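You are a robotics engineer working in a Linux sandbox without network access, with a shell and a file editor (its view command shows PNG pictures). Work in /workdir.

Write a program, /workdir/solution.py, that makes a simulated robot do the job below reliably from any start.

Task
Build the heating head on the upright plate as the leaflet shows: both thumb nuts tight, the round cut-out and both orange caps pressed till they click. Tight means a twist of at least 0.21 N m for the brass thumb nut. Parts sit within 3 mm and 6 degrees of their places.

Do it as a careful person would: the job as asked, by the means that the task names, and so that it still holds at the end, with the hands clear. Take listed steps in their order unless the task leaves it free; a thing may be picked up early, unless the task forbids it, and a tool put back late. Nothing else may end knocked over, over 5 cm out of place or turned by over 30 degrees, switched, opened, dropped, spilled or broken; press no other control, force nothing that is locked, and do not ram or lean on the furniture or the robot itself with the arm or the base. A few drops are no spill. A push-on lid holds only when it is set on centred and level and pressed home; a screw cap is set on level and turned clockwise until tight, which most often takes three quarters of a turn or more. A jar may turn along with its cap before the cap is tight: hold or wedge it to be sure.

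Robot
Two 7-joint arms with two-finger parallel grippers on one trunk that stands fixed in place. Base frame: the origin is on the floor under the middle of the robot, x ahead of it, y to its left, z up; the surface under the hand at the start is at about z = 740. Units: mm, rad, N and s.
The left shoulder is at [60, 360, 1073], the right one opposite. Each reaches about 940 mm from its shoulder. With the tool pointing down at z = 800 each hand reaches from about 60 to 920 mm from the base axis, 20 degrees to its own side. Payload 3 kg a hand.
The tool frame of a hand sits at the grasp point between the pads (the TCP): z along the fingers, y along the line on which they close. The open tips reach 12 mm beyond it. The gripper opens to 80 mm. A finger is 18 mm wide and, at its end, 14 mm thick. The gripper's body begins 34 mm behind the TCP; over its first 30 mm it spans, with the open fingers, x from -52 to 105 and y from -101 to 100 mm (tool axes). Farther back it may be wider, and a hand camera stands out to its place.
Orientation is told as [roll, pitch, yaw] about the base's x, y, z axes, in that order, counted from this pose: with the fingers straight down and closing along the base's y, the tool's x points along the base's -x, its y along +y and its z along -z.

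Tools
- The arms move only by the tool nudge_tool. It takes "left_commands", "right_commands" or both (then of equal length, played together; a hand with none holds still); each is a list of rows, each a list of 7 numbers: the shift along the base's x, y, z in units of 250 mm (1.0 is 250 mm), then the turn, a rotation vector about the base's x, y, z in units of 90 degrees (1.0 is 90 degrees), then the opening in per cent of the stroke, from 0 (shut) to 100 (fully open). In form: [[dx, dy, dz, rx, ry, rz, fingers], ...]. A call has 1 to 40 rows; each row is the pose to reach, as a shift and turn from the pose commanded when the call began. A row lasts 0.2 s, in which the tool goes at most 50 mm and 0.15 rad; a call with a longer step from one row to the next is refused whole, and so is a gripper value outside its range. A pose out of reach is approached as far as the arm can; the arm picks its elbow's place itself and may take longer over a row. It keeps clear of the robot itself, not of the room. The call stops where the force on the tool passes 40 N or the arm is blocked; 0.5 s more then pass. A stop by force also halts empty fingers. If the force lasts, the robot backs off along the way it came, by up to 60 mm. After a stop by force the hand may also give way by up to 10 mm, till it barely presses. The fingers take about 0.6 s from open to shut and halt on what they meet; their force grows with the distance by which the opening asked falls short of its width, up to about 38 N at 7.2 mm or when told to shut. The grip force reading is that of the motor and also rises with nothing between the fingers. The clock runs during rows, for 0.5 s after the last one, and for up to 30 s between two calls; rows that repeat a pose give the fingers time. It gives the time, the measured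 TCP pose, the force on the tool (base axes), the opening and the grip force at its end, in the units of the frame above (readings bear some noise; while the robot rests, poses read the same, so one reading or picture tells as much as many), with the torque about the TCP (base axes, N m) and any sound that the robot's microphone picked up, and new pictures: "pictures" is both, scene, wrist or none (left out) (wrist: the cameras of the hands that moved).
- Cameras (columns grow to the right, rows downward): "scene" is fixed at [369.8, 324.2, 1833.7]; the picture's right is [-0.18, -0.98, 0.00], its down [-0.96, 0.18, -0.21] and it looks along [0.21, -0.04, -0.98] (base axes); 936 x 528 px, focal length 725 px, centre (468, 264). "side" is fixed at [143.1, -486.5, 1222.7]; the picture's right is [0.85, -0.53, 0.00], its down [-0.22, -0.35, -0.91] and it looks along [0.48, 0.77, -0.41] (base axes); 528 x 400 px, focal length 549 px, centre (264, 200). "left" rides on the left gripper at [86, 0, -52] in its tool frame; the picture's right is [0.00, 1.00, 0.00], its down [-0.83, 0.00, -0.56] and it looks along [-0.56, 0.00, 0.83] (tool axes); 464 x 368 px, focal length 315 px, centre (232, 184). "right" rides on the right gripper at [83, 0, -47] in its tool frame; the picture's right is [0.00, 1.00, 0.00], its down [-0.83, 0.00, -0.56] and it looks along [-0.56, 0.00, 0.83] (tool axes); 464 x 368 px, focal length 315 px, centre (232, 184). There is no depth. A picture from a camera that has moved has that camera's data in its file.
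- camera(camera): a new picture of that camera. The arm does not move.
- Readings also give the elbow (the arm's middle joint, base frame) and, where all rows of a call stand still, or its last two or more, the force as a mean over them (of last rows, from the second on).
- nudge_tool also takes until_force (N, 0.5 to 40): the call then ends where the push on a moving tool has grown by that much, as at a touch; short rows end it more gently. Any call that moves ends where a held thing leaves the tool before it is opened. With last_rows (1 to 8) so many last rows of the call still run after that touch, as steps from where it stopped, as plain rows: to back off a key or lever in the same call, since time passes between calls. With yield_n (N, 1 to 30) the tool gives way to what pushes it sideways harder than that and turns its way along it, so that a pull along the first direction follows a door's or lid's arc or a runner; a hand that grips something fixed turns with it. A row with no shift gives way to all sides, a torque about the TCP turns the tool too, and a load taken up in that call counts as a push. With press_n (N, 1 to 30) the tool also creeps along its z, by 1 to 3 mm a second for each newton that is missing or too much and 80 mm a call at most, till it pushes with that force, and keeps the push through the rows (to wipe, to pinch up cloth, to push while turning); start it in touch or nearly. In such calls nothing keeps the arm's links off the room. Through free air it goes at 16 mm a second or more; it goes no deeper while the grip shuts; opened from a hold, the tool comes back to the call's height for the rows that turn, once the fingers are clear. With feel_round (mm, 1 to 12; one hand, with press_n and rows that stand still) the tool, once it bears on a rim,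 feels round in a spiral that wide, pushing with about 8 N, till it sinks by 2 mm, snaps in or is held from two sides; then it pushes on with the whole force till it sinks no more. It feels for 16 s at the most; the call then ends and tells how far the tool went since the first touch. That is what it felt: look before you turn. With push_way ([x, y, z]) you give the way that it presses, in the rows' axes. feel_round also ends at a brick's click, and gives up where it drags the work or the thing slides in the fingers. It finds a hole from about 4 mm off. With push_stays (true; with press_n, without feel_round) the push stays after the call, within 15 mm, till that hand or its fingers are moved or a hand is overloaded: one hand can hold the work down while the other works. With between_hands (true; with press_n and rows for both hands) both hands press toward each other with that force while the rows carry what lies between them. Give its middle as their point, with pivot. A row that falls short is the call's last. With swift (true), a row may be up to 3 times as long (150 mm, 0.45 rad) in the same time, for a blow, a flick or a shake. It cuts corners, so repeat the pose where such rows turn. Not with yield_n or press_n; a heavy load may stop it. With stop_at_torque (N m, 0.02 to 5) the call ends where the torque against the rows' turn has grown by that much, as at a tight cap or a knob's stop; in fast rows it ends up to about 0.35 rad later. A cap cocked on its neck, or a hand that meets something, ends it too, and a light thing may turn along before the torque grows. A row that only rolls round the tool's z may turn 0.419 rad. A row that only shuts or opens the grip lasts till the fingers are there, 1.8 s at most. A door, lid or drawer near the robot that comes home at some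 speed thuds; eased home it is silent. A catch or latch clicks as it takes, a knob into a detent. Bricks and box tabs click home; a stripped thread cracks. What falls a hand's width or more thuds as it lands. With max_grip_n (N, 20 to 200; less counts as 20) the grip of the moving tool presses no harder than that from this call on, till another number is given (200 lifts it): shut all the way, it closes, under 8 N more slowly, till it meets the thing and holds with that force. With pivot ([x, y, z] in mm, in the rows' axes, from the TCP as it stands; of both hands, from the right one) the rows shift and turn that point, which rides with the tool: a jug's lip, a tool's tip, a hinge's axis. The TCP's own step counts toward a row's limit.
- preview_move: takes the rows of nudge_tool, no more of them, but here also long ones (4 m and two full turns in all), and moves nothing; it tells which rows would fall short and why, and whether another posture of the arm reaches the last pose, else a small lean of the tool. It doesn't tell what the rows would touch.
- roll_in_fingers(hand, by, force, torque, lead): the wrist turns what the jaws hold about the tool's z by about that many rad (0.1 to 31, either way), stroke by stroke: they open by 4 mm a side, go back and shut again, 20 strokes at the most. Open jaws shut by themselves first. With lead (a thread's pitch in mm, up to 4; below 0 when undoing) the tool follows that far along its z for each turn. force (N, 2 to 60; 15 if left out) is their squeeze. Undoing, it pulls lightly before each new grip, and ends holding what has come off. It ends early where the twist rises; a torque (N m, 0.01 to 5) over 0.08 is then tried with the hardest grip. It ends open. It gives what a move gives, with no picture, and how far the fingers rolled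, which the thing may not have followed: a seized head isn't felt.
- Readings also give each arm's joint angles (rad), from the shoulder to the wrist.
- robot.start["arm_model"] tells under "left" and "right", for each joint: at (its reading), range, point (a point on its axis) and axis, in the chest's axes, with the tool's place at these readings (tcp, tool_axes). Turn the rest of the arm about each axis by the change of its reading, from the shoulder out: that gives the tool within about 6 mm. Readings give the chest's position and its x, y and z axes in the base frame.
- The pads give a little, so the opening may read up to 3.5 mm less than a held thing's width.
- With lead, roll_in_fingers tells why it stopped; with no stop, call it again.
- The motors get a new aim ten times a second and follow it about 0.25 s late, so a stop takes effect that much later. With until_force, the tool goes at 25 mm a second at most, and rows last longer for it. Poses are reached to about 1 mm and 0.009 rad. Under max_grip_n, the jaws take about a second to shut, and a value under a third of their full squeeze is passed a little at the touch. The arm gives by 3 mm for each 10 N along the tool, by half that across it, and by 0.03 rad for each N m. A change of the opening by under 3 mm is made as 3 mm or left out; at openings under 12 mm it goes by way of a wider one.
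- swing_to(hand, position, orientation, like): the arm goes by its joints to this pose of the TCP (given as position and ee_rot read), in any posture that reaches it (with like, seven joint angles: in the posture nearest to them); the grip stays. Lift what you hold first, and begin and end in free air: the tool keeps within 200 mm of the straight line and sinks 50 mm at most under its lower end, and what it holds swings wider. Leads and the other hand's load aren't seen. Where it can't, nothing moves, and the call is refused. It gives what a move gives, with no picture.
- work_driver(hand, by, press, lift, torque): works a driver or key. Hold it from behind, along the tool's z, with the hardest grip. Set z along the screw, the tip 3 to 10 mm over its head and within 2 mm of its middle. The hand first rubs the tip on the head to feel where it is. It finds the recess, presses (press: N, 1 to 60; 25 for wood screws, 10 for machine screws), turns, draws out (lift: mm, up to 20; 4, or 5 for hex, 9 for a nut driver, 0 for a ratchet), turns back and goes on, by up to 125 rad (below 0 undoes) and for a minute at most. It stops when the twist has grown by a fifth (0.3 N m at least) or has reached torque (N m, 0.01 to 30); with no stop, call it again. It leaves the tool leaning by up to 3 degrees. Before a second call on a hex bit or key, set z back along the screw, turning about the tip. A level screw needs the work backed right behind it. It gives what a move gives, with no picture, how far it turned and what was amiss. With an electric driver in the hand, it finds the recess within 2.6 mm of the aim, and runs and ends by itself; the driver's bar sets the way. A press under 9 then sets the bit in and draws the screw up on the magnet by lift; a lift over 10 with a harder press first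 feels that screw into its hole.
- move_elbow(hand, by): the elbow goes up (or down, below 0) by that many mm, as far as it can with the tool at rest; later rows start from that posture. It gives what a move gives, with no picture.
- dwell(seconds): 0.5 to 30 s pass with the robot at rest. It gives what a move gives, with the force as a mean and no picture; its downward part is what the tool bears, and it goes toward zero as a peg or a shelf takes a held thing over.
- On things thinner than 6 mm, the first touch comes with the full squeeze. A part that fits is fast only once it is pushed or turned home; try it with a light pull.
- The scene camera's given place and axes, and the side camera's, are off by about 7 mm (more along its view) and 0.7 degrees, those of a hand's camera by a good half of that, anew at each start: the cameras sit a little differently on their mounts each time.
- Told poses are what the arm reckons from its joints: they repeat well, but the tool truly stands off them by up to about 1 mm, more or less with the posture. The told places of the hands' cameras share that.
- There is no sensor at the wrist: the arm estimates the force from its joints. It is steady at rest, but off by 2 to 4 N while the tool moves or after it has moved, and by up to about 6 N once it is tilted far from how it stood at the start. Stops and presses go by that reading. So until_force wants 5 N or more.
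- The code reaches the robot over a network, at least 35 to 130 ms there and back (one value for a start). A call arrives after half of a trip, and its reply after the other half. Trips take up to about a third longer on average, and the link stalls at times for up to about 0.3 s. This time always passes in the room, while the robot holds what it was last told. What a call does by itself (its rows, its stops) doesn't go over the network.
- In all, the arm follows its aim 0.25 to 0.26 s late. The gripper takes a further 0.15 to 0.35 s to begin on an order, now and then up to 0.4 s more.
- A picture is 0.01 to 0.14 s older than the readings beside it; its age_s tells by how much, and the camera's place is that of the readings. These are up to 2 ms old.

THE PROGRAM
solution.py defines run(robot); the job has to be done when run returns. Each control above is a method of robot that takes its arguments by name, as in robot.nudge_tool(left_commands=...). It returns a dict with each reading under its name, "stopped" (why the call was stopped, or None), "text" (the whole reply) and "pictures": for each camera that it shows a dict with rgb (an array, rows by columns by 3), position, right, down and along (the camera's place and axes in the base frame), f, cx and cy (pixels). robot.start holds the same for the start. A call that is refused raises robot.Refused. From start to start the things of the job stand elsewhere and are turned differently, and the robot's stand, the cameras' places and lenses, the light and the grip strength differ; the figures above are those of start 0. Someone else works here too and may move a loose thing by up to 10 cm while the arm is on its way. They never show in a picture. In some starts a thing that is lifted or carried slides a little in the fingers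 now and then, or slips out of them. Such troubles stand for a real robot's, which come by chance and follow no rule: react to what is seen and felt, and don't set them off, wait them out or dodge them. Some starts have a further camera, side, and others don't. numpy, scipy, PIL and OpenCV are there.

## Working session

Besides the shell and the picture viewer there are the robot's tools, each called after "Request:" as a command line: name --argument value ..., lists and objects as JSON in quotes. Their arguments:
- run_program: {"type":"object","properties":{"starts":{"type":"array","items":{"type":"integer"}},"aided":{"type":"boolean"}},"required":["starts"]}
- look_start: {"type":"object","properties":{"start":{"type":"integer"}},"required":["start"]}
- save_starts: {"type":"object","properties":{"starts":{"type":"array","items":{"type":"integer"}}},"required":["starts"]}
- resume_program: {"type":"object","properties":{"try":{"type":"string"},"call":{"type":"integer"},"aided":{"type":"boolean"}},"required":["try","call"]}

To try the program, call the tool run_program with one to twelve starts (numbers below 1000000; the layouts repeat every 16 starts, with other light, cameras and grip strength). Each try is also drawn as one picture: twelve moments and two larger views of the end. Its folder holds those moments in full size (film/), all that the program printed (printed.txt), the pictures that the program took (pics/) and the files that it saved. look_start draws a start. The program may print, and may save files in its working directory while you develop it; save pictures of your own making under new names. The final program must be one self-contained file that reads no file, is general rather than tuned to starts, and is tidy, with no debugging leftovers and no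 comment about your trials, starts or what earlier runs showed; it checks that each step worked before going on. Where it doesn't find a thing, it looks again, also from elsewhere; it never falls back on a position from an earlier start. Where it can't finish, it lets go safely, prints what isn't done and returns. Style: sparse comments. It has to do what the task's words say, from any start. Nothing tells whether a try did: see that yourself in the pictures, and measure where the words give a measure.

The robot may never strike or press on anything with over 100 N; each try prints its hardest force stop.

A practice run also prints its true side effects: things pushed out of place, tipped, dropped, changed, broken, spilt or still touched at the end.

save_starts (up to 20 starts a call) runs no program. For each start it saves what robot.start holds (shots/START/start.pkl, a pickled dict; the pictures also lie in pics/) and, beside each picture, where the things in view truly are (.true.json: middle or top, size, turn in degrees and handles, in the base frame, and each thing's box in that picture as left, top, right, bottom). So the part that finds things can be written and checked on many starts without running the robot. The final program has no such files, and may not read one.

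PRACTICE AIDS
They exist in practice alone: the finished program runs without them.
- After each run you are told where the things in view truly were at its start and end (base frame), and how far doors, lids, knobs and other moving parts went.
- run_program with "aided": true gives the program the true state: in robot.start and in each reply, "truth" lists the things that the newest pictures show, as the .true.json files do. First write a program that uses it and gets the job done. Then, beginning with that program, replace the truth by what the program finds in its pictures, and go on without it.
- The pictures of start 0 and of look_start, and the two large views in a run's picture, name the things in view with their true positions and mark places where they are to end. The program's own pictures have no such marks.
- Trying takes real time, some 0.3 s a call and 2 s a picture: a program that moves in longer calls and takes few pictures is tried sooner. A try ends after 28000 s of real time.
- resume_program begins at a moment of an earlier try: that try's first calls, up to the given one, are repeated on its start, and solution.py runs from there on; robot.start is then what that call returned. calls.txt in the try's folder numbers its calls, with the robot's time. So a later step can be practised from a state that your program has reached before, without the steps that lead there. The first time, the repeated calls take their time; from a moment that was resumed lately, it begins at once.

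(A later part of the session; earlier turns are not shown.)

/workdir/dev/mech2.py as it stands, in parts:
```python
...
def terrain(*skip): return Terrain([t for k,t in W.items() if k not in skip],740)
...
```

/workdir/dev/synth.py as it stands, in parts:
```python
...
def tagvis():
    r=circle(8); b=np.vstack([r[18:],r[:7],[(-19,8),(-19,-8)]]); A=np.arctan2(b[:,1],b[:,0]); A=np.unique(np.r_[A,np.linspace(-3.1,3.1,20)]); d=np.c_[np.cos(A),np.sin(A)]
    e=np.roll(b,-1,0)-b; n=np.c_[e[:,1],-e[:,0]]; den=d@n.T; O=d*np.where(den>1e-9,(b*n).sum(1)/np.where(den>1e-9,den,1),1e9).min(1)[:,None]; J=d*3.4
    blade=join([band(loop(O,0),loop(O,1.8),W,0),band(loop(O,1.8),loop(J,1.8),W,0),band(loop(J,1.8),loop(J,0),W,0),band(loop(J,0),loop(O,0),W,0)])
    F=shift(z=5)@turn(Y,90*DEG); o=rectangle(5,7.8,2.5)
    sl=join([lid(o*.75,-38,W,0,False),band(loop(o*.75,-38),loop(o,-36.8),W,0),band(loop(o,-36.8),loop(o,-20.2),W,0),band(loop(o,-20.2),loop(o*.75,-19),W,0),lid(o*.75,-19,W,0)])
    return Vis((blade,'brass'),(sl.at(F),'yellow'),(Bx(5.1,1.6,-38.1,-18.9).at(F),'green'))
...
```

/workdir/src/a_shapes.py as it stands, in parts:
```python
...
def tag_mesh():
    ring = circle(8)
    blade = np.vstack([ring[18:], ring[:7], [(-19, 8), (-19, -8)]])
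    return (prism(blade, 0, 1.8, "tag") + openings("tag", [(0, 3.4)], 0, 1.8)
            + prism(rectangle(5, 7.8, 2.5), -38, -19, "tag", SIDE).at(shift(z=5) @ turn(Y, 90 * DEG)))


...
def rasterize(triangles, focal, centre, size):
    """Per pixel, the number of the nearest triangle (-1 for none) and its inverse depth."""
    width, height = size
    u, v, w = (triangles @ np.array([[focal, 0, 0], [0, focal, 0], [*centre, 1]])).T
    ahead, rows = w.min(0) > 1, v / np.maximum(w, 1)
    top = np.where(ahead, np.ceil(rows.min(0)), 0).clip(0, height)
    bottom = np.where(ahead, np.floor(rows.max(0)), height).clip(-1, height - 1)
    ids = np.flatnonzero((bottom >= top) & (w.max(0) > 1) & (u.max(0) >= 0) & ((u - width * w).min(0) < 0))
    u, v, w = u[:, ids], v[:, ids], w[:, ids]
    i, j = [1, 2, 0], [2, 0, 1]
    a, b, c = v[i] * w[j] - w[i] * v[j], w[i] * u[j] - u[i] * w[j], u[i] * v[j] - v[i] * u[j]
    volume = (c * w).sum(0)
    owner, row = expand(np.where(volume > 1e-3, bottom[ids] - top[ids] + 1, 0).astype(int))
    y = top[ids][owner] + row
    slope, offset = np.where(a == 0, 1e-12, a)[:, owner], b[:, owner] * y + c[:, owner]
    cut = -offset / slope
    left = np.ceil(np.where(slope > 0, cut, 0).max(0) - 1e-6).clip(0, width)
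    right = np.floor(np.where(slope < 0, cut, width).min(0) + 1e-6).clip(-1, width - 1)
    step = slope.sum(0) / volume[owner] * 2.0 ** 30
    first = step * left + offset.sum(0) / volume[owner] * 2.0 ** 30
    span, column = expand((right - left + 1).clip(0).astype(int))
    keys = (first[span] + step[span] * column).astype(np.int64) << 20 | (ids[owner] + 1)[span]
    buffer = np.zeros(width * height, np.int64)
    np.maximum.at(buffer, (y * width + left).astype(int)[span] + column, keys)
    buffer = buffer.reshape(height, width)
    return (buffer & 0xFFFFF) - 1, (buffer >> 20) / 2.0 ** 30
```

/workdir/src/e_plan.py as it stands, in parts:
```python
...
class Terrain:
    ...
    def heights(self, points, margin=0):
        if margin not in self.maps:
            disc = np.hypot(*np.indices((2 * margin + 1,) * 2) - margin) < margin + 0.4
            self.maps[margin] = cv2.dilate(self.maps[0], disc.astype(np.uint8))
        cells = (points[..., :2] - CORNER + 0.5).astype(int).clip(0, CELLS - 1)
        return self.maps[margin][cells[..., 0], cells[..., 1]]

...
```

```bash
cd /workdir && cat dev/net.py dev/seg.py dev/harness.py dev/lg dev/show.py
```

```text
import os; os.environ['OPENBLAS_NUM_THREADS']='1'
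import sys,time,pickle,glob
import numpy as np, cv2
cv2.setNumThreads(1)
from scipy.linalg.blas import sgemm
f4=np.float32
NC=22
C1,C2,C3,C4=24,32,40,40
SHAPES=dict(stem=(9,12,C1),e1=(9,C1,C1),dn2=(1,4*C1,C2),e2=(9,C2,C2),dn3=(1,4*C2,C3),e3=(9,C3,C3),dn4=(1,4*C3,C4),e4=(9,C4,C4),f4=(9,C4,C4),
            up3=(1,C4,C3),d3=(9,C3,C3),up2=(1,C3,C2),d2=(9,C2,C2),up1=(1,C2,C1),d1=(9,C1,32),head=(1,32,NC+3))
def init(r):
    P={}
    for k,(t,a,b) in SHAPES.items():
        g=.5 if k[0] in 'ef' or k in('d3','d2') or k[:2]=='up' else 1
        P[k]=(r.normal(0,g*np.sqrt(2/(t*a)),(t,a,b))).astype(f4); P[k+'b']=np.zeros(b,f4)
    return P
def s2d(x): n,h,w,c=x.shape; return x.reshape(n,h//2,2,w//2,2,c).transpose(0,1,3,2,4,5).reshape(n,h//2,w//2,4*c)
def d2s(x): n,h,w,c=x.shape; return x.reshape(n,h,w,2,2,c//4).transpose(0,1,3,2,4,5).reshape(n,2*h,2*w,c//4)
def padflat(x):
    n,h,w,c=x.shape; m=n*(h+1)*(w+1); b=np.zeros((m+2*(w+2),c),f4); b[w+2:w+2+m].reshape(n,h+1,w+1,c)[:,:h,:w]=x; return b,m
def offs(w): return [(dy*(w+1)+dx) for dy in range(3) for dx in range(3)]
CH=1024
class Net:
    def __init__(s,P): s.P=P; s.G={k:np.zeros_like(v) for k,v in P.items()}
    def conv(s,k,x):
        W=s.P[k]; n,h,w,c=x.shape
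        if len(W)==1:
            x=np.ascontiguousarray(x).reshape(-1,c); s.c[k]=x; y=x@W[0]; y+=s.P[k+'b']; return y.reshape(n,h,w,-1)
        b,m=padflat(x); s.c[k]=b; y=np.empty((m,W.shape[2]),f4); y[:]=s.P[k+'b']; O=offs(w); ch=min(CH,900000//(W.shape[1]*W.shape[2]))
        for a in range(0,m,ch):
            e=min(m,a+ch); yy=y[a:e].T
            for t,o in enumerate(O): sgemm(1.,W[t].T,b[a+o:e+o].T,1.,yy,overwrite_c=1)
        return y.reshape(n,h+1,w+1,-1)[:,:h,:w]
    def back(s,k,g,need=True):
        W=s.P[k]; n,h,w,c=g.shape; b=s.c[k]; G=s.G[k]
        if len(W)==1:
            g=np.ascontiguousarray(g).reshape(-1,c); G[0]+=b.T@g; s.G[k+'b']+=np.ones(len(g),f4)@g; return (g@W[0].T).reshape(n,h,w,-1)
        gb,m=padflat(g); O=offs(w); s.G[k+'b']+=np.ones(len(gb),f4)@gb; y=np.zeros((m,W.shape[1]),f4) if need else None; WT=np.ascontiguousarray(W.transpose(0,2,1)); ch=min(CH,900000//(W.shape[1]*W.shape[2]))
        for a in range(0,m,ch):
            e=min(m,a+ch); gg=gb[a+w+2:e+w+2].T
            for t,o in enumerate(O): sgemm(1.,gg,b[a+o:e+o].T,1.,G[t].T,trans_b=1,overwrite_c=1)
            if need:
                yy=y[a:e].T
                for t,o in enumerate(O): sgemm(1.,WT[8-t].T,gb[a+o:e+o].T,1.,yy,overwrite_c=1)
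        return y.reshape(n,h+1,w+1,-1)[:,:h,:w] if need else None
    def relu(s,k,y): y=np.maximum(y,f4(0)); s.c[k+'r']=y; return y
    def res(s,k,x): return s.relu(k,s.conv(k,x)+x)
    def up(s,k,x,e):
        y=s.conv(k,x); n,h,w,c=y.shape; return (e.reshape(n,h,2,w,2,c)+y[:,:,None,:,None]).reshape(e.shape)
    def forward(s,x):
        s.c={}
        e1=s.res('e1',s.relu('stem',s.conv('stem',s2d(x))))
        e2=s.res('e2',s.relu('dn2',s.conv('dn2',s2d(e1))))
        e3=s.res('e3',s.relu('dn3',s.conv('dn3',s2d(e2))))
        e4=s.res('f4',s.res('e4',s.relu('dn4',s.conv('dn4',s2d(e3)))))
        d=s.res('d2',s.up('up2',s.res('d3',s.up('up3',e4,e3)),e2))
        return s.conv('head',s.relu('d1',s.conv('d1',s.up('up1',d,e1))))
    def backward(s,g):
        R=lambda k,g:g*(s.c[k+'r']>0)
        def res(k,g): g=R(k,g); return s.back(k,g)+g
        def pool(g): g=g[:,::2]+g[:,1::2]; return g[:,:,::2]+g[:,:,1::2]
        g1=s.back('d1',R('d1',s.back('head',g)))
        g2=res('d2',s.back('up1',pool(g1))); g3=res('d3',s.back('up2',pool(g2)))
        g=res('e4',res('f4',s.back('up3',pool(g3))))
        g=res('e3',d2s(s.back('dn4',R('dn4',g)))+g3)
        g=res('e2',d2s(s.back('dn3',R('dn3',g)))+g2)
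        g=res('e1',d2s(s.back('dn2',R('dn2',g)))+g1)
        s.back('stem',R('stem',g),False)
MIX=np.array([[1,1,1],[6,-6,0],[3,3,-6]],f4).T
def features(rgb): return np.log((rgb.astype(f4)+30)/np.array([170,160,145],f4))@MIX
def softmax(z): z=np.exp(z-z.max(-1,keepdims=True)); return z/z.sum(-1,keepdims=True)
def predict(P,rgb):
    z=Net(P).forward(features(rgb)[None])[0]; return softmax(z[...,:NC]),softmax(z[...,NC:])
NOISE=np.random.default_rng(0).normal(size=(512,512,4)).astype(f4)
def augment(im,r,real=False):
    x=im.astype(f4)
    if r.random()<(.25 if real else .7): x=cv2.GaussianBlur(x,(0,0),r.uniform(.3,1.0 if real else 1.45))
    if r.random()<(.1 if real else .35): x=cv2.addWeighted(x,1+(k:=r.uniform(.2,1)),cv2.GaussianBlur(x,(0,0),r.uniform(.7,1.5)),-k,0)
    k=.7 if real else 1; sat=1+r.normal(0,.08*k); M=(np.eye(3)*sat+(1-sat)/3)*np.exp(r.normal(0,.022*k,3)+r.normal(0,.035*k)*np.array([1,0,-1])+r.normal(0,.12*k))
    x=cv2.transform(x,np.c_[M.T,np.full(3,r.normal(0,5*k))]); h,w=x.shape[:2]; a,b=r.integers(0,512-h,2); n=NOISE[a:a+h,b:b+w]
    n=n[...,:3]*f4(r.uniform(0,1))+n[...,3:]*f4(r.uniform(.3,1))
    if r.random()<.5: n=cv2.GaussianBlur(n,(0,0),r.uniform(.4,.8))*f4(1.5)
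    x+=n*f4(r.uniform(0,1)**1.5*(3 if real else 5.5)); return x.clip(0,255)
CW=np.array([.35,.7,.6,.8,2.2,.6,1.2,1.8,1.8,1.5,2,1,.8,1,1.6,2.6,1.2,2,1.8,1.8,.35,.7,0],f4)
class Data:
    def __init__(s,pattern,r,n=6): s.pat,s.r,s.n,s.pool=pattern,r,n,[]
    def get(s):
        if not s.pool:
            F=glob.glob(s.pat)
            for f in s.r.permutation(F)[:s.n]: s.pool+=pickle.load(open(f,'rb'))
            s.pool=[s.pool[i] for i in s.r.permutation(len(s.pool))]
        a,b=s.pool.pop(); return cv2.imdecode(np.frombuffer(a,'u1'),1),cv2.imdecode(np.frombuffer(b,'u1'),0)
CELL={}
def example(im,lab,r,n,real=False):
    x=augment(im,r,real); a,b=r.integers(0,im.shape[0]-n+1,2); x=x[a:a+n,b:b+n]; lab=lab[2*a:2*(a+n),2*b:2*(b+n)]
    if r.random()<.5: x=x[:,::-1]; lab=lab[:,::-1]
    if n not in CELL: i=np.arange(2*n)//4; CELL[n]=(i[:,None]*(n//2)+i)
    m=(n//2)**2; cls=np.minimum(lab//3,NC); c=np.bincount((CELL[n]*(NC+1)+cls).ravel(),minlength=m*(NC+1)).reshape(m,NC+1).astype(f4)/16
    k=np.bincount((CELL[n]*4+np.where((cls<2)|(cls>=20),3,lab%3)).ravel(),minlength=m*4).reshape(m,4).astype(f4)/16
    w=cv2.dilate((c@CW).reshape(n//2,n//2),np.ones((3,3),'u1')).ravel()*(c[:,NC]==0)
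    return features(x),c[:,:NC],k[:,:3],w
def ns(G):
    A=G/(np.linalg.norm(G)+1e-12); t=A.shape[0]>A.shape[1]
    if t: A=A.T
    for _ in range(5): B=A@A.T; A=3.4445*A+(-4.775*B+2.0315*B@B)@A
    return A.T if t else A
def quant(W,step):
    s=np.maximum(np.sqrt((W**2).mean())*step,1e-6); return np.round(W/s).clip(-127,127)*s
def train(out,minutes,lr,start=None,realp=0.,seed=0,batch=8,n=112,qstep=0,wd=.02):
    r=np.random.default_rng(seed); P=pickle.load(open(start,'rb')) if start else init(r); net=Net(P); O={}
    D=Data('/workdir/data/syn_*.pkl',r); DR=Data('/workdir/data/real_*.pkl',r); t0=time.process_time(); step=0; acc=np.zeros(3); last=0; one=np.ones(NC,f4)
    while (fr:=(time.process_time()-t0)/60/minutes)<1:
        step+=1; a=lr*min(step/100,1,(1-fr)/.7+.01)
        if qstep and fr>.5: net.P={k:(quant(v,qstep).astype(f4) if v.ndim==3 else v) for k,v in P.items()}
        for j in range(batch):
            real=r.random()<realp; x,c,k,w=example(*(DR if real else D).get(),r,n,real)
            z=net.forward(x[None]); sh=z.shape; z=z.reshape(-1,NC+3); e=np.exp(z.clip(-30,30)); p=e[:,:NC]/(e[:,:NC]@one)[:,None]; q=e[:,NC:]/(e[:,NC:]@one[:3])[:,None]; ks=(k@one[:3])[:,None]
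            g=np.empty_like(z); g[:,:NC]=p-c; g[:,NC:]=(q*ks-k)*(1+k[:,2:])*f4(.7); g*=w[:,None]/f4(len(w)*batch); g+=z*f4(2e-6/len(w)/batch); net.backward(g.reshape(sh))
            if j<3: acc+=((w@(c*np.log((c+1e-9)/(p+1e-9)))).sum()/len(w),(w@(k*np.log((k+1e-9)/(q*ks+1e-9)))).sum()/len(w),1)
        gn=np.sqrt(sum((g**2).sum() for g in net.G.values())); ref=gn if step==1 else .98*ref+.02*min(gn,3*ref); sc=f4(min(1,1.5*ref/gn))
        for k in SHAPES:
            g=np.vstack([net.G[k].reshape(-1,SHAPES[k][2]),net.G[k+'b']])*sc; net.G[k][:]=0; net.G[k+'b'][:]=0
            if step==1: O[k]=dict(M=g*0,V=g*0,L=g@g.T,R=g.T@g,QL=np.eye(len(g),dtype=f4),QR=np.eye(g.shape[1],dtype=f4))
            o=O[k]; o['M']+=(g-o['M'])*f4(.06); QL,QR=o['QL'],o['QR']; h=QL.T@g@QR; o['V']+=(h*h-o['V'])*f4(.01); v=o['V']/f4(1-.99**step)
            u=QL@((QL.T@o['M']@QR)/(np.sqrt(v+v.mean()*f4(1e-7))+f4(1e-12)))@QR.T*f4(a)
            P[k]-=u[:-1].reshape(P[k].shape)+f4(a*wd)*P[k]; P[k+'b']-=u[-1]
            o['L']+=(g@g.T-o['L'])*f4(.01); o['R']+=(g.T@g-o['R'])*f4(.01)
            if step%(10 if step<200 else 50)==3:
                NL,NR=(np.linalg.eigh(o[x].astype(float))[1].astype(f4) for x in 'LR'); o['V']=((NL.T@QL)**2)@o['V']@((QR.T@NR)**2); o['QL'],o['QR']=NL,NR
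        if time.time()-last>min(120,minutes*12):
            last=time.time(); print(f'{fr:.2f} step {step} loss {acc[0]/acc[2]:.4f} {acc[1]/acc[2]:.4f}',flush=True); acc[:]=0; pickle.dump(P,open(out,'wb'))
    pickle.dump(P,open(out,'wb'))
if __name__=='__main__': train(**eval('dict('+sys.argv[1]+')'))
import sys; sys.path.insert(0,'/workdir/dev')
from net import *
from synth import PAL
from lib import sheet, load
from harness import pics
def paint(P,rgb):
    p,k=predict(P,rgb); c=(p@PAL)*(k@np.array([.7,1,.35])*(1-p[...,[0,1,20,21]].sum(-1))+p[...,[0,1,20,21]].sum(-1))[...,None]
    return cv2.resize(c.astype('u1'),None,fx=2,fy=2)
if __name__=='__main__':
    P=pickle.load(open(sys.argv[1],'rb')); ims=eval(sys.argv[2]); sc=float(sys.argv[3]) if len(sys.argv)>3 else .66
    out=[]
    for p in ims: out+=[p['rgb'],paint(P,p['rgb'])]
    sheet(out,'../v/a.png',cols=int(1860/464/sc)//2*2,scale=sc)
"""logging proxy for dev runs"""
import time,pickle,os,numpy as np,cv2
class Proxy:
    def __init__(s,robot,echo=False):
        s._r=robot; s.start=robot.start; s.Refused=robot.Refused; s.n=0; s.echo=echo; s.f=open('calls.log','w'); s.pk=open('log.pk','wb'); s.last=robot.start; s.t0=time.time()
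        s.put(('start',{k:v for k,v in robot.start.items() if k!='pictures'}))
    def put(s,x): pickle.dump(x,s.pk); s.pk.flush()
    def note(s,*a):
        line=' '.join(str(np.round(x,2).tolist()) if isinstance(x,(np.ndarray,float,np.floating)) else str(x) for x in a)
        s.f.write('# '+line+'\n'); s.f.flush()
        if s.echo: print('#',line)
    def __getattr__(s,name):
        fn=getattr(s._r,name)
        def call(**kw):
            s.n+=1
            try: o=fn(**kw)
            except s.Refused as e: s.note('REFUSED',name,str(e)[:300]); raise
            if name=='camera':
                for k,p in o['pictures'].items():
                    q={a:b for a,b in p.items() if a!='rgb'}; q['png']=cv2.imencode('.png',p['rgb'][...,::-1])[1].tobytes(); q.update(n=s.n,side=k,last={a:b for a,b in s.last.items() if a not in('pictures','text','arm_model')}); s.put(('pic',q))
                line=f'{s.n} camera {kw.get("camera")}'
            else:
                side='right' if 'right_commands' in kw or kw.get('hand')=='right' else 'left'; rows=kw.get(side+'_commands')
                if 'left_position' in o: s.last=o
                R=lambda k,d=1:' '.join(f'{x:.{d}f}' for x in np.atleast_1d(o.get(side+'_'+k,0)))
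                opt=' '.join(f'{k}={np.round(v,2).tolist() if not isinstance(v,str) else v}' for k,v in kw.items() if not k.endswith('commands') and k not in('hand','like'))
                d=f'{len(rows)}r d=({" ".join(f"{x*250:.1f}" for x in rows[-1][:3])}) g={rows[-1][6]*.8:.1f}' if rows else name
                extra=' | '.join(l for l in o['text'].split('\n') if l and not l.startswith(('t:','left_','right_','chest','left joints','right joints','truth')))
                line=f'{s.n} t={o.get("t",0):.0f} {side[0]} {d} {opt} -> ({R("position")}) rot({R("ee_rot",3)}) F({R("wrist_force")}) w={R("width")} gf={R("grasp_force",0)} {extra[:400]}'
                s.put(('call',dict(n=s.n,name=name,kw=kw,o={a:b for a,b in o.items() if a not in('pictures',)})))
            s.f.write(line+'\n'); s.f.flush()
            if s.echo: print(line)
            return o
        return call
def load(run):
    import glob
    f=open(glob.glob(f'/workdir/runs/{run}*/log.pk')[0],'rb'); out=[]
    while True:
        try: k,v=pickle.load(f)
        except Exception: return out
        if k=='pic': v['rgb']=cv2.imdecode(np.frombuffer(v.pop('png'),np.uint8),1)[...,::-1].copy()
        out.append((k,v))
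def pics(run): return [v for k,v in load(run) if k=='pic']
#!/bin/bash
# lg RUN FROM TO : compact call log
awk -v a=${2:-0} -v b=${3:-99999} '{ if ($1 ~ /^[0-9]+$/) n=$1; if (n>=a && n<=b) print }' /workdir/runs/$1*/calls.log | grep -v -e " camera " -e "# pic" | sed -e 's/stopped in row [0-9]* (left hand): the force on the tool changed.*/TOUCH/' -e 's/stops so far: [0-9]*, the hardest at [0-9]* N//' -e 's/ rot([^)]*)//' -e 's/until_force/uf/' -e 's/ t=[0-9]* l / /' | cut -c1-${W:-200}
import sys; sys.path.insert(0,'/workdir/dev')
from harness import *
from lib import sheet
P=pics(sys.argv[1]); 
if len(sys.argv)>2: P=[p for p in P if eval(sys.argv[2],dict(n=p['n']))]
sc=float(sys.argv[3]) if len(sys.argv)>3 else .66
crop=len(sys.argv)>4
sheet([p['rgb'][140:,112:352] if crop and p['side']=='left' else p['rgb'] if p['side'] in('left','right') else p['rgb'][::-1,::-1] for p in P],'/workdir/v/a.png',cols=int(1860/((240 if crop else 464)*sc)),scale=sc,labels=[p['n'] for p in P])
```

```bash
cd /workdir && cat dev/mech2.py solution.py; cat dev/lib.py; ls runs
```

```text
import os; os.environ['OPENBLAS_NUM_THREADS']='1'
import sys,time,pickle; sys.path.insert(0,'/workdir/dev')
from harness import Proxy
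exec(''.join(open(f'/workdir/src/{n}.py').read() for n in('a_shapes','b_arm','e_plan')))
class Thing:
    def __init__(s,name,pose): s.name,s.pose=name,pose
    @property
    def mesh(s): return MESHES[s.name].at(s.pose)
def at(n,x,y,z=740,yaw=0): return Thing(n,shift(x,y,z)@turn(Z,yaw*DEG))
def lying(n,x,y,yaw,r,h): return Thing(n,shift(x,y,740+r)@turn(Z,yaw*DEG)@turn(Y,90*DEG)@shift(z=-h/2))
P=shift(655.2,300.1,853)
W=dict(plate=Thing('plate',P),holder=at('holder',655,300),rack=at('rack',602,525),board=at('board',602,75),leaflet=at('leaflet',803,339.5,yaw=-4.3),
 element=Thing('element',P@shift(z=-61)),link=Thing('link',P@shift(0,37,-22)),sensor=Thing('sensor',P@shift(0,-37,-30)),
 bead1=at('bead',684,158),bead2=at('bead',655,-139),spacer1=at('spacer',642,156,748),spacer2=at('spacer',758,261),shield=at('shield',722,548,yaw=-1),pad=at('pad',571,252,yaw=5),flange=at('flange',744,29,yaw=-50),
 tag=Thing('tag',shift(605,83,748)@turn(Z,-12*DEG)@shift(15)),washer=at('washer',632,38,748),nut1=at('nut',507,-10),nut2=at('nut',440,200),bush1=at('bush',574,503,766),bush2=at('bush',574,463,766),
 cutout=lying('cutout',566.8,674.5,11,8,17),cap1=lying('cap',714,417,-75,6.5,16),cap2=lying('cap',665,455,0,6.5,16))
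SEAT=dict(bead1=(19,0),bead2=(-19,0),spacer1=(56,0),spacer2=(-56,0),shield=(0,8),pad=(0,20),flange=(0,30),tag=(56,40),washer=(-56,40),nut1=(56,42),nut2=(-56,42),cutout=(0,38),bush1=(19,32),bush2=(-19,32),cap1=(19,51),cap2=(-19,51))
def seat(k): return P@shift(0,*SEAT[k])
def terrain(*skip): return Terrain([t for k,t in W.items() if k not in skip],740)
def kin(start): return Kinematics(start['arm_model']['left'],pose(start['chest position'],np.transpose(start['chest axes'])))
K=kin(pickle.load(open('/workdir/shots/0/start.pkl','rb')))
def ypr(T): return np.round(Rotation.from_matrix(T[:3,:3]@DOWN[:3,:3]).as_euler('ZXY',degrees=True)[[0,2,1]])
def setup(robot,done=()):
    global R,A,B
    R=Proxy(robot); A=Arm(R,'left'); B=Arm(R,'right')
    for k in done: W[k].pose=seat(k)
    return R,A,B
def snap(tag=''): R.note('pic',tag); R.camera(camera='left')
def up(d,**kw): return A.move(shift(z=d)@A.aim,**kw)
def go(T,te,load=np.zeros((0,3))):
    way=plan_route(A.aim,A.joints,T,te,K,A.opening,load); s=A.move(*way[:-1]); q=K.solve(T)[0][0]
    if abs(q[2]-A.joints[2])>.45:
        U=raised(A.aim,30); q=K.solve(U)[0][0]; R.note('swing',q,A.joints); A.call('swing_to',position=U[:3,3].tolist(),orientation=Rotation.from_matrix(U[:3,:3]@DOWN[:3,:3]).as_euler('xyz').tolist(),like=q.tolist()); R.note('after',A.joints)
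    if A.move(T,step=25)=='off course': A.move(T)
def pick(k,force=200):
    t=W[k]; te=terrain(k); g=plan_grasp(t,te,K); R.note('grasp',k,g.tool[:3,3],ypr(g.tool),g.opening,g.cost); A.opening=g.opening
    go(shift(z=30)@g.tool,terrain()); snap('above'); A.move(shift(z=4)@g.tool,step=10); A.move(g.tool,step=2,until_force=6); A.grip(0,max_grip_n=force); H=inverse(A.aim)@t.pose; up(25,step=8); snap('lifted'); return H
def load_of(k,H): return apply(H,MESHES[W[k].name].triangles.reshape(-1,3)[::3])
def over(k,H,h=12,top=None):
    t=W[k]; n=t.name; te=terrain(k); S=seat(k)
    angs=[0] if n=='tag' else [0,180] if HOLDS[n].across is not None else np.arange(0,360,5.)+ypr(inverse(H))[0]
    goals=[S@turn(Z,a*DEG) for a in angs]; yaw=np.array([ypr(g@inverse(H))[0] for g in goals])
    g=plan_release(n,H,goals,te,K,45,np.abs(np.abs(yaw)-70)/60+(yaw>0)*.3)
    drop=(g.tool@H)[2,3]-S[2,3]; R.note('release',k,g.tool[:3,3],ypr(g.tool),g.opening,g.cost,'drop',drop)
    top=top or (912 if n in('bead','shield','pad','flange','bush','cap') else 901 if n!='cutout' else 893)
    go(raised(g.tool,top+h-(g.tool@H)[2,3]-(10 if n=='shield' else 0)),te,load_of(k,H)); snap('over'); return g
def place(k,H):
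    g=over(k,H); s=A.move(shift(z=-1.5)@g.tool,step=4,until_force=6); R.note('short',A.position[2]-g.tool[2,3]); snap('down')
    if A.position[2]-g.tool[2,3]>3:
        A.play([A.aim]*4,press_n=6,feel_round=4,push_way=[0,0,-1]); R.note('short',A.position[2]-g.tool[2,3]); snap('felt')
        if A.position[2]-g.tool[2,3]>1: A.move(raised(A.aim,g.tool[2,3]-A.aim[2,3]),step=4,until_force=6)
    A.grip(g.opening); W[k].pose=seat(k); up(45,step=12); snap('left')
def set_down(k,H,xy,yaw=0):
    t=W[k]; te=terrain(k); p=float(np.clip(righting_pitch(t.name,H),*PITCH_RANGE)); T=tool_pose((0,0,0),yaw*DEG,p); F=T@H; pts=apply(F,MESHES[t.name].triangles.reshape(-1,3))
    T[:3,3]=(xy[0]-F[0,3],xy[1]-F[1,3],max(740-pts[:,2].min(),741+overhang(T[None])[0])); R.note('set down',k,T[:3,3],ypr(T),'fall',T[2,3]+pts[:,2].min()-740)
    go(shift(z=15)@T,te,load_of(k,H)); snap('over'); A.move(shift(z=-1)@T,step=3,until_force=6); A.grip(HOLDS[t.name].width+8); up(45,step=10); snap('left')
    t.pose=shift(*xy,740)@turn(Z,heading((T@H)[:3,0]) if HOLDS[t.name].across is not None else 0)
if __name__=='__main__':
    for k in SEAT:
        t0=time.time(); te=terrain(k); t1=time.time(); g=plan_grasp(W[k],te,K); t2=time.time()
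        print(k,f'{t1-t0:.2f} {t2-t1:.2f}',g and (np.round(g.tool[:3,3]-W[k].pose[:3,3],1),ypr(g.tool),g.opening,round(g.cost,2)))
        W[k].pose=seat(k)
def about(T,c,a,dz=0): return shift(*c[:2],dz)@turn(Z,a)@shift(*-np.array(c[:2]))@T
def stroke(c,angle,dz=0,step=.35,**kw):
    n=int(np.ceil(abs(angle)/step)); T=A.aim; return A.play([about(T,c,angle*(i+1)/n,dz*(i+1)/n) for i in range(n)],**kw)
def tq(): return A.read('wrist_torque')[2]
import sys; sys.path.insert(0,'/workdir/dev')
from mech2 import *
def nut():
    o=R.camera(camera='left'); t=o.get('truth'); t=t if isinstance(t,list) else sum([v if isinstance(v,list) else v.get('things',[]) for v in t.values()],[])
    return [(x['name'][-5:],x['centre'],x['yaw']) for x in t if ('nut' in x['name'] or 'tag' in x['name']) and x['centre'][2]>850]
def run(robot):
    R,A,B=setup(robot); globals()['R']=R
    A.opening=0; c=np.array([655.3,356.3]); print(nut())
    for i in range(24):
        s=stroke(c,-.06,step=.03); print('step',round(yawof(A.pose)/DEG,1),A.force,tq(),A.width,s,[l for l in A.reading['text'].split('\n') if 'sound' in l or 'crack' in l],nut() if i%2 else '')
    A.grip(33); print(tq()); up(40); snap()
def yawof(T):
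    y=np.arctan2(-T[0,1],T[1,1]); return y-2*np.pi if y>2.2 else y
import os, sys, time, pickle
import numpy as np, cv2
from scipy.spatial.transform import Rotation as Rot
R0 = np.diag([-1.0, 1.0, -1.0])
def toolR(rpy): return Rot.from_euler('xyz', rpy).as_matrix() @ R0
CAM = np.array([86.5, 0, -51.0])
ALONG = np.array([-0.562, 0, 0.827])
LOG = []
class Arm:
    def __init__(s, robot, side):
        s.r, s.side = robot, side
        s.p = np.array(robot.start[side+'_position']); s.R = toolR(robot.start[side+'_ee_rot']); s.g = robot.start[side+'_width']/0.8
        s.o = robot.start
    def go(s, p=None, R=None, g=None, hold=0, step=45, verbose=False, **kw):
        p = s.p if p is None else np.array(p, float); R = s.R if R is None else R; g = s.g if g is None else g
        d = p - s.p; rv = Rot.from_matrix(R @ s.R.T).as_rotvec()
        n = int(max(1, np.ceil(np.linalg.norm(d)/step), np.ceil(np.linalg.norm(rv)/0.14)))
        rows = [list(d*(i/n)/250) + list(rv*(i/n)/(np.pi/2)) + [g] for i in list(range(1, n+1))+[n]*hold]
        t=time.time()
        o = s.r.nudge_tool(**{s.side+'_commands': rows}, **kw)
        s.p, s.R, s.g, s.o = p, R, g, o
        if o['stopped'] or np.linalg.norm(o[s.side+'_position']-p)>2.5 or Rot.from_matrix(toolR(o[s.side+'_ee_rot'])@R.T).magnitude()>.02:
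            print('  resync', np.round(p), o[s.side+'_position'], o['text'][:150].split('\nt:')[0] if not o['text'].startswith('t:') else '')
            s.p = np.array(o[s.side+'_position']); s.R = toolR(o[s.side+'_ee_rot'])
        if o['stopped'] or verbose:
            print(np.round(p,1), o[s.side+'_position'], o[s.side+'_ee_rot'], o[s.side+'_wrist_force'], o[s.side+'_width'], o['stopped'], o['t'], len(rows), round(time.time()-t,2))
        return o
    def snap(s, name):
        t=time.time()
        o = s.r.camera(camera=s.side)
        pic = dict(o['pictures'][s.side])
        ok, png = cv2.imencode('.png', pic.pop('rgb')[..., ::-1]); pic['png'] = png.tobytes()
        pic.update(name=name, side=s.side, cmd=(s.p.copy(), s.R.copy()), reading={k:v for k,v in o.items() if k not in('pictures','text')}, last={k:v for k,v in s.o.items() if k not in('pictures','text')})
        LOG.append(pic)
        return time.time()-t
    def view(s, target, dist, yaw, tilt=0.0):
        R = Rot.from_euler('z', np.radians(yaw)).as_matrix() @ toolR([0, np.radians(tilt), 0])
        return np.array(target, float) - R @ (ALONG*dist + CAM), R
    def hop(s, p, R, z=960):
        if np.linalg.norm(p[:2]-s.p[:2]) > 5 or not np.allclose(R, s.R, atol=.05):
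            if s.p[2] < z: s.go([s.p[0], s.p[1], z])
            a = Rot.from_matrix(s.R @ R0).as_euler('ZYX')[0]; b = Rot.from_matrix(R @ R0).as_euler('ZYX')[0]
            if a > 2.1: a -= 2*np.pi
            if b > 2.1: b -= 2*np.pi
            if abs(a-b) > 2.5: s.go(None, toolR([0, 0, (a+b)/2]))
            s.go([p[0], p[1], max(z, p[2])], R)
        return s.go(p, R, hold=1)
def dump(): pickle.dump(LOG, open('log.pkl', 'wb'))
def load(run):
    L = pickle.load(open(f'/workdir/runs/{run}/log.pkl', 'rb'))
    for p in L: p['rgb'] = cv2.imdecode(np.frombuffer(p['png'], np.uint8), 1)[..., ::-1].copy()
    return L
def sheet(ims, out, cols=4, scale=1, rot=True, labels=None):
    ims = [cv2.resize(np.ascontiguousarray(i[::-1, ::-1] if rot else i), None, fx=scale, fy=scale, interpolation=cv2.INTER_CUBIC) for i in ims]
    h = max(i.shape[0] for i in ims); w = max(i.shape[1] for i in ims)
    M = np.zeros((h*((len(ims)+cols-1)//cols), w*min(cols, len(ims)), 3), np.uint8)
    for k, i in enumerate(ims):
        if labels: cv2.putText(i, str(labels[k]), (3, i.shape[0]-5), 0, .45, (255, 0, 255), 1, cv2.LINE_AA)
        M[k//cols*h:k//cols*h+i.shape[0], k%cols*w:k%cols*w+i.shape[1]] = i
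    cv2.imwrite(out, M[..., ::-1])
002_start0
003_start0
004_start5
005_start0
006_start1
006_start10
006_start3
006_start6
006_start8
006_start9
007_start0
008_start0
009_start0
010_start16
010_start17
010_start18
010_start19
010_start20
010_start21
010_start22
010_start23
011_start16
011_start17
011_start18
011_start21
011_start24
011_start25
011_start26
011_start27
011_start28
011_start29
011_start30
011_start31
012_start0
013_start0
014_start0
015_start0
016_start0
017_start0
```

View /workdir/start0/pics/000_scene.png

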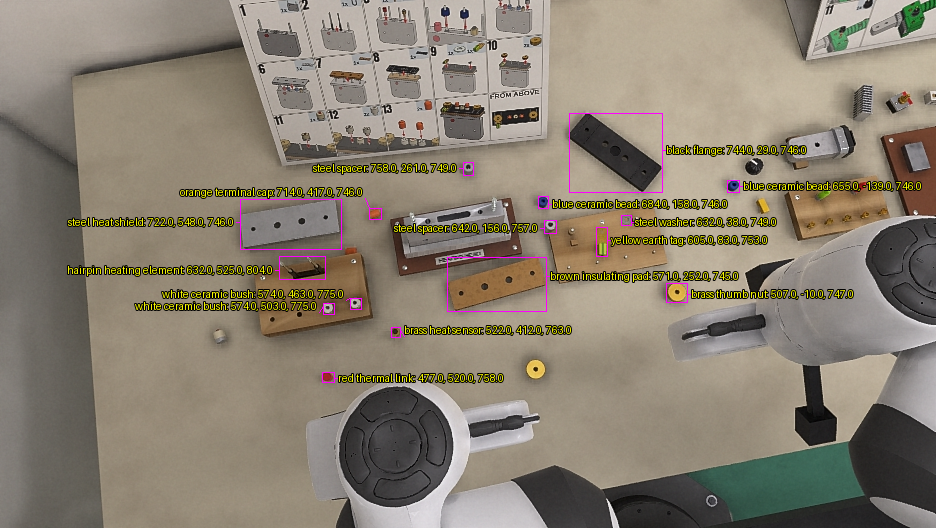

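View /workdir/dev/leaflet.png

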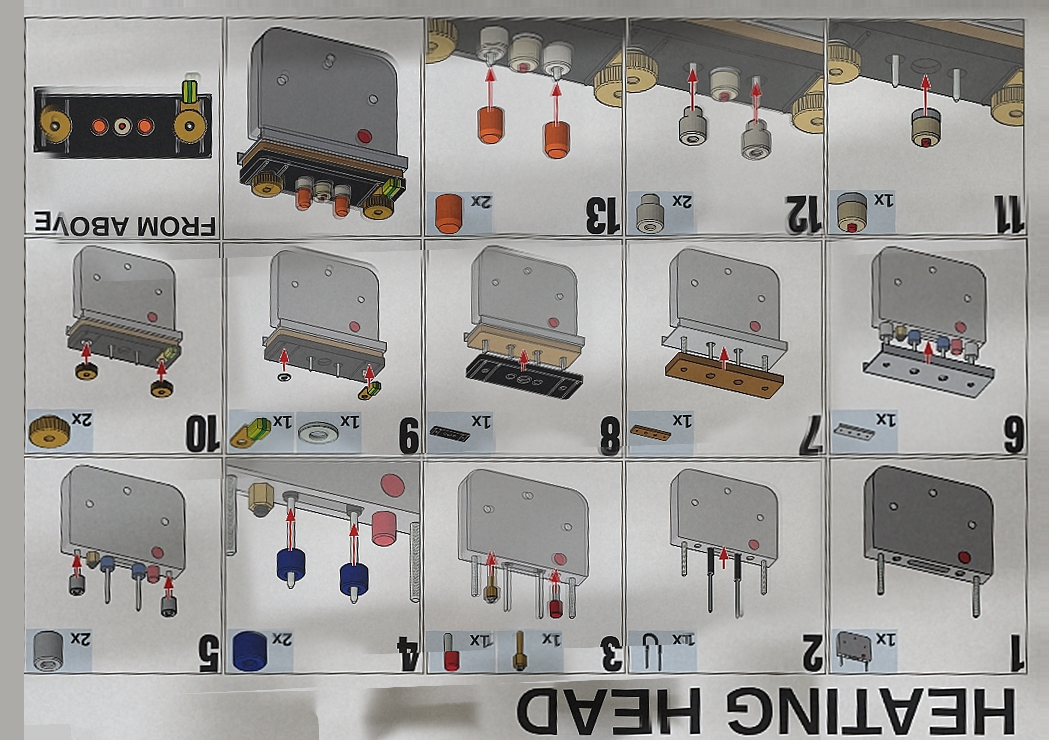

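```bash
cd /workdir && sed -i 's/rectangle(5, 7.8, 2.5)/rectangle(5, 6, 2.5)/' src/a_shapes.py && sed -i 's/o=rectangle(5,7.8,2.5)/o=rectangle(5,6,2.5)/' dev/synth.py && rm -f data/syn_12_* && cd dev && python3 synth.py show 5
```

```text
0.05080372095108032
```

View /workdir/v/a.png

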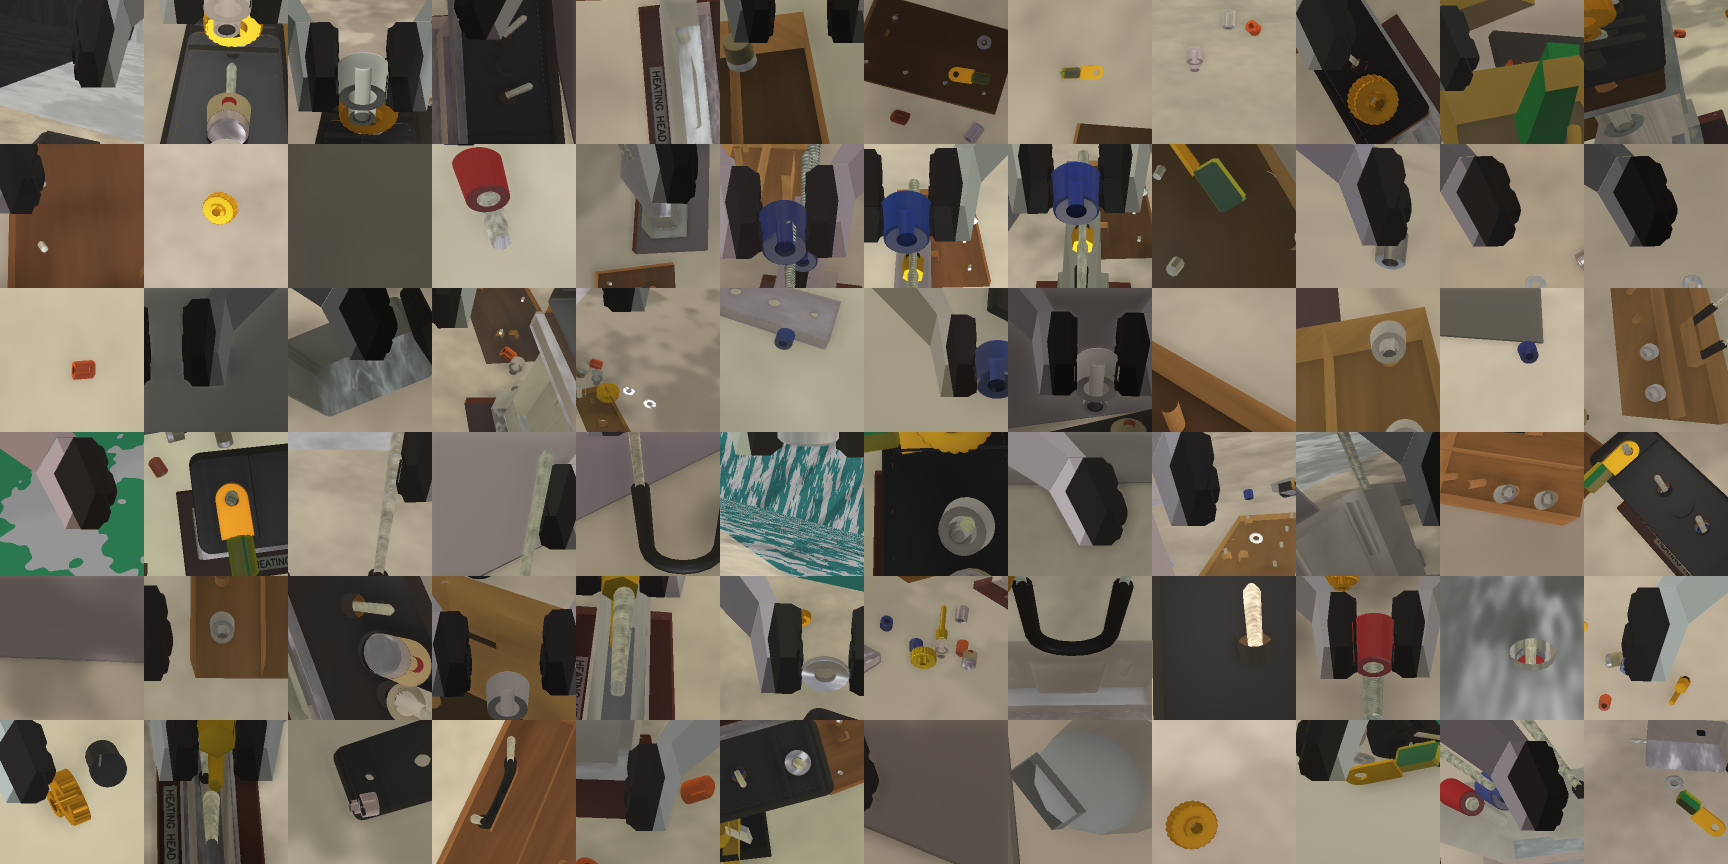

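```bash
cd /workdir && sed -i 's/i, j = \[1, 2, 0\], \[2, 0, 1\]/i, j = [2, 0, 1], [1, 2, 0]/' src/a_shapes.py && cd dev && python3 synth.py show 5 && python3 - <<'E'
import sys; sys.path.insert(0,'/workdir/dev')
from mech2 import *
te=terrain()
print(te.heights(np.array([(655,356,0),(655,300,0),(602,525,0),(400,400,0),(880,340,0),(758,261,0)])))
E
```

```text
0.039555490016937256
[901.00903 853.05    774.      740.      877.92755 758.     ]
```

View /workdir/v/a.png

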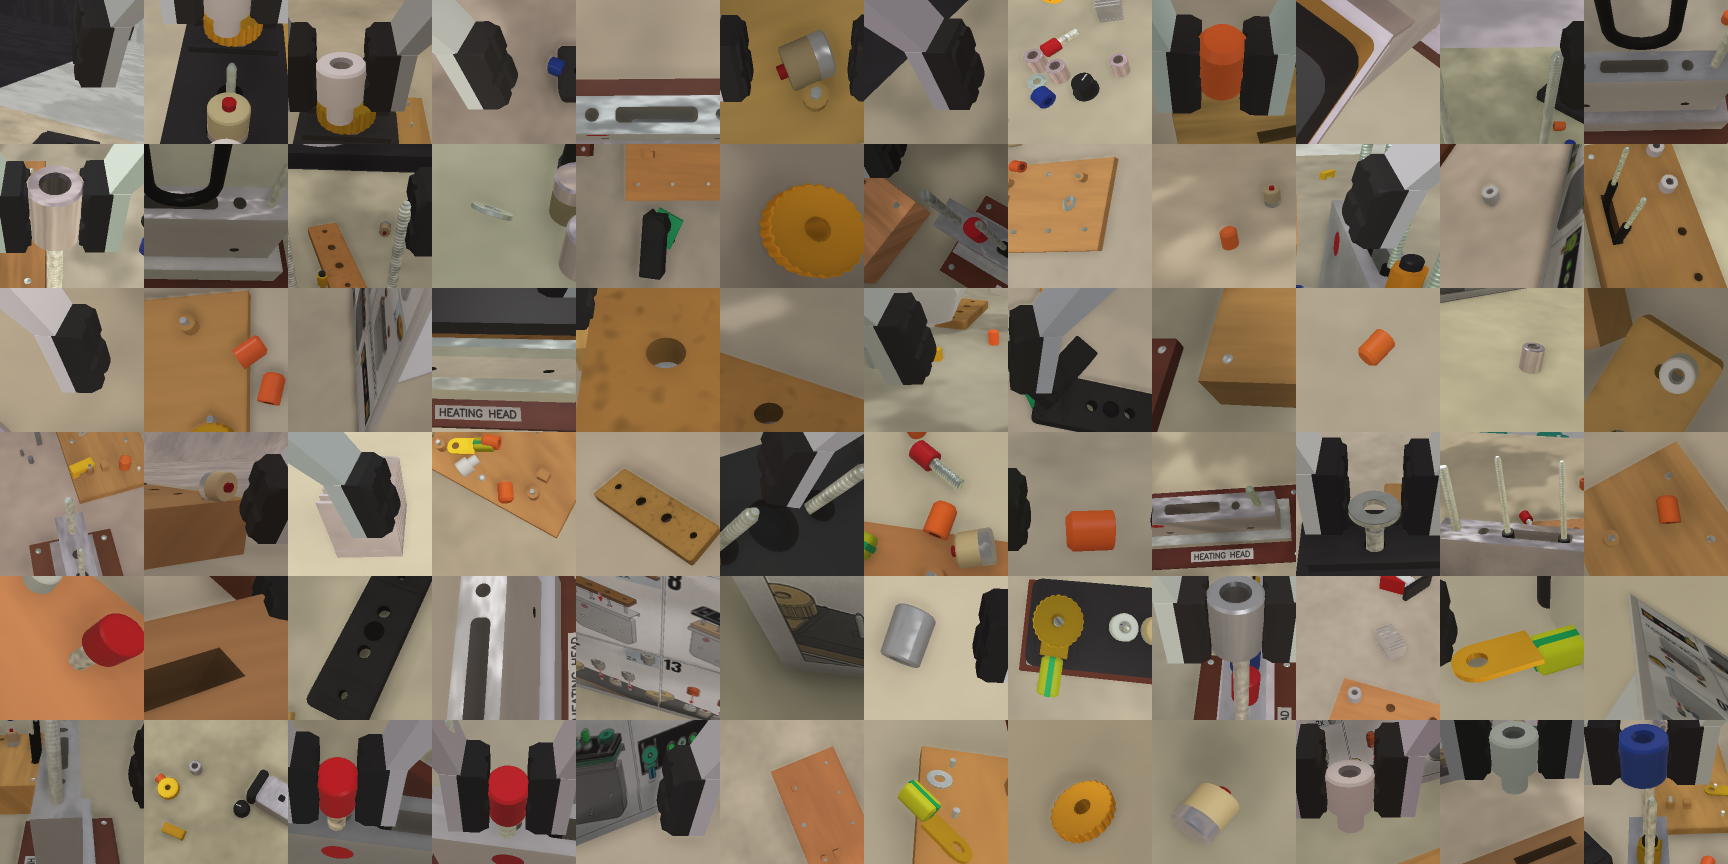

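```bash
cd /workdir/dev && (nohup python3 synth.py gen 12 45 > /tmp/gen12.log 2>&1 &) ; cd /workdir; tail -3 runs/017_start0/calls.txt | cut -c1-200; tail -4 runs/017_start0/calls.log | cut -c1-200; cat runs/016_start0/solution.py 2>/dev/null | head -40; ls runs/016_start0
```

```text
356 501.6 s nudge_tool
357 502.5 s nudge_tool
358 502.9 s camera
38 t=502 l 2r d=(0.0 0.0 0.0) g=33.0  -> (655.5 356.2 918.8) rot(0.000 0.003 -2.717) F(-1.4 -0.3 -0.1) w=33.1 gf=0 
39 t=502 l 1r d=(0.0 0.0 40.0) g=33.0  -> (655.7 356.5 958.5) rot(0.000 0.003 -2.717) F(0.6 -0.5 -1.7) w=33.1 gf=0 
# pic 
40 camera left
import sys; sys.path.insert(0,'/workdir/dev')
from mech2 import *
def run(robot):
    R,A,B=setup(robot)
    A.opening=0; c=np.array([655.3,356.3]); 
    for i in range(10):
        s=stroke(c,-4.6,dz=-1.8 if i==0 else -.8,step=.35,stop_at_torque=.2); print(i,A.position,ypr(A.pose),A.force,tq(),A.joints[[2,6]],A.width,s); snap('turned')
        if s and s!='off course': break
        y=yawof(A.aim); A.grip(33); T=tool_pose((*c,918.8),y); A.play([T]+[tool_pose((*c,918.8),a) for a in np.linspace(y,85*DEG,13)[1:]]); A.grip(0,max_grip_n=200)
    for i in range(3): A.play([A.aim]*3); print('rest',ypr(A.pose),tq())
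    for i in range(14):
        s=stroke(c,-.04,step=.02); print('step',round(yawof(A.pose),3),A.force,tq(),s,[l for l in A.reading['text'].split('\n') if 'sound' in l])
        if abs(tq())>.6: break
    A.grip(33); print(tq()); up(40); snap()
def yawof(T):
    y=np.arctan2(-T[0,1],T[1,1]); return y-2*np.pi if y>2.2 else y
calls.log
calls.txt
film
film.png
log.pk
pics
printed.txt
solution.py
```

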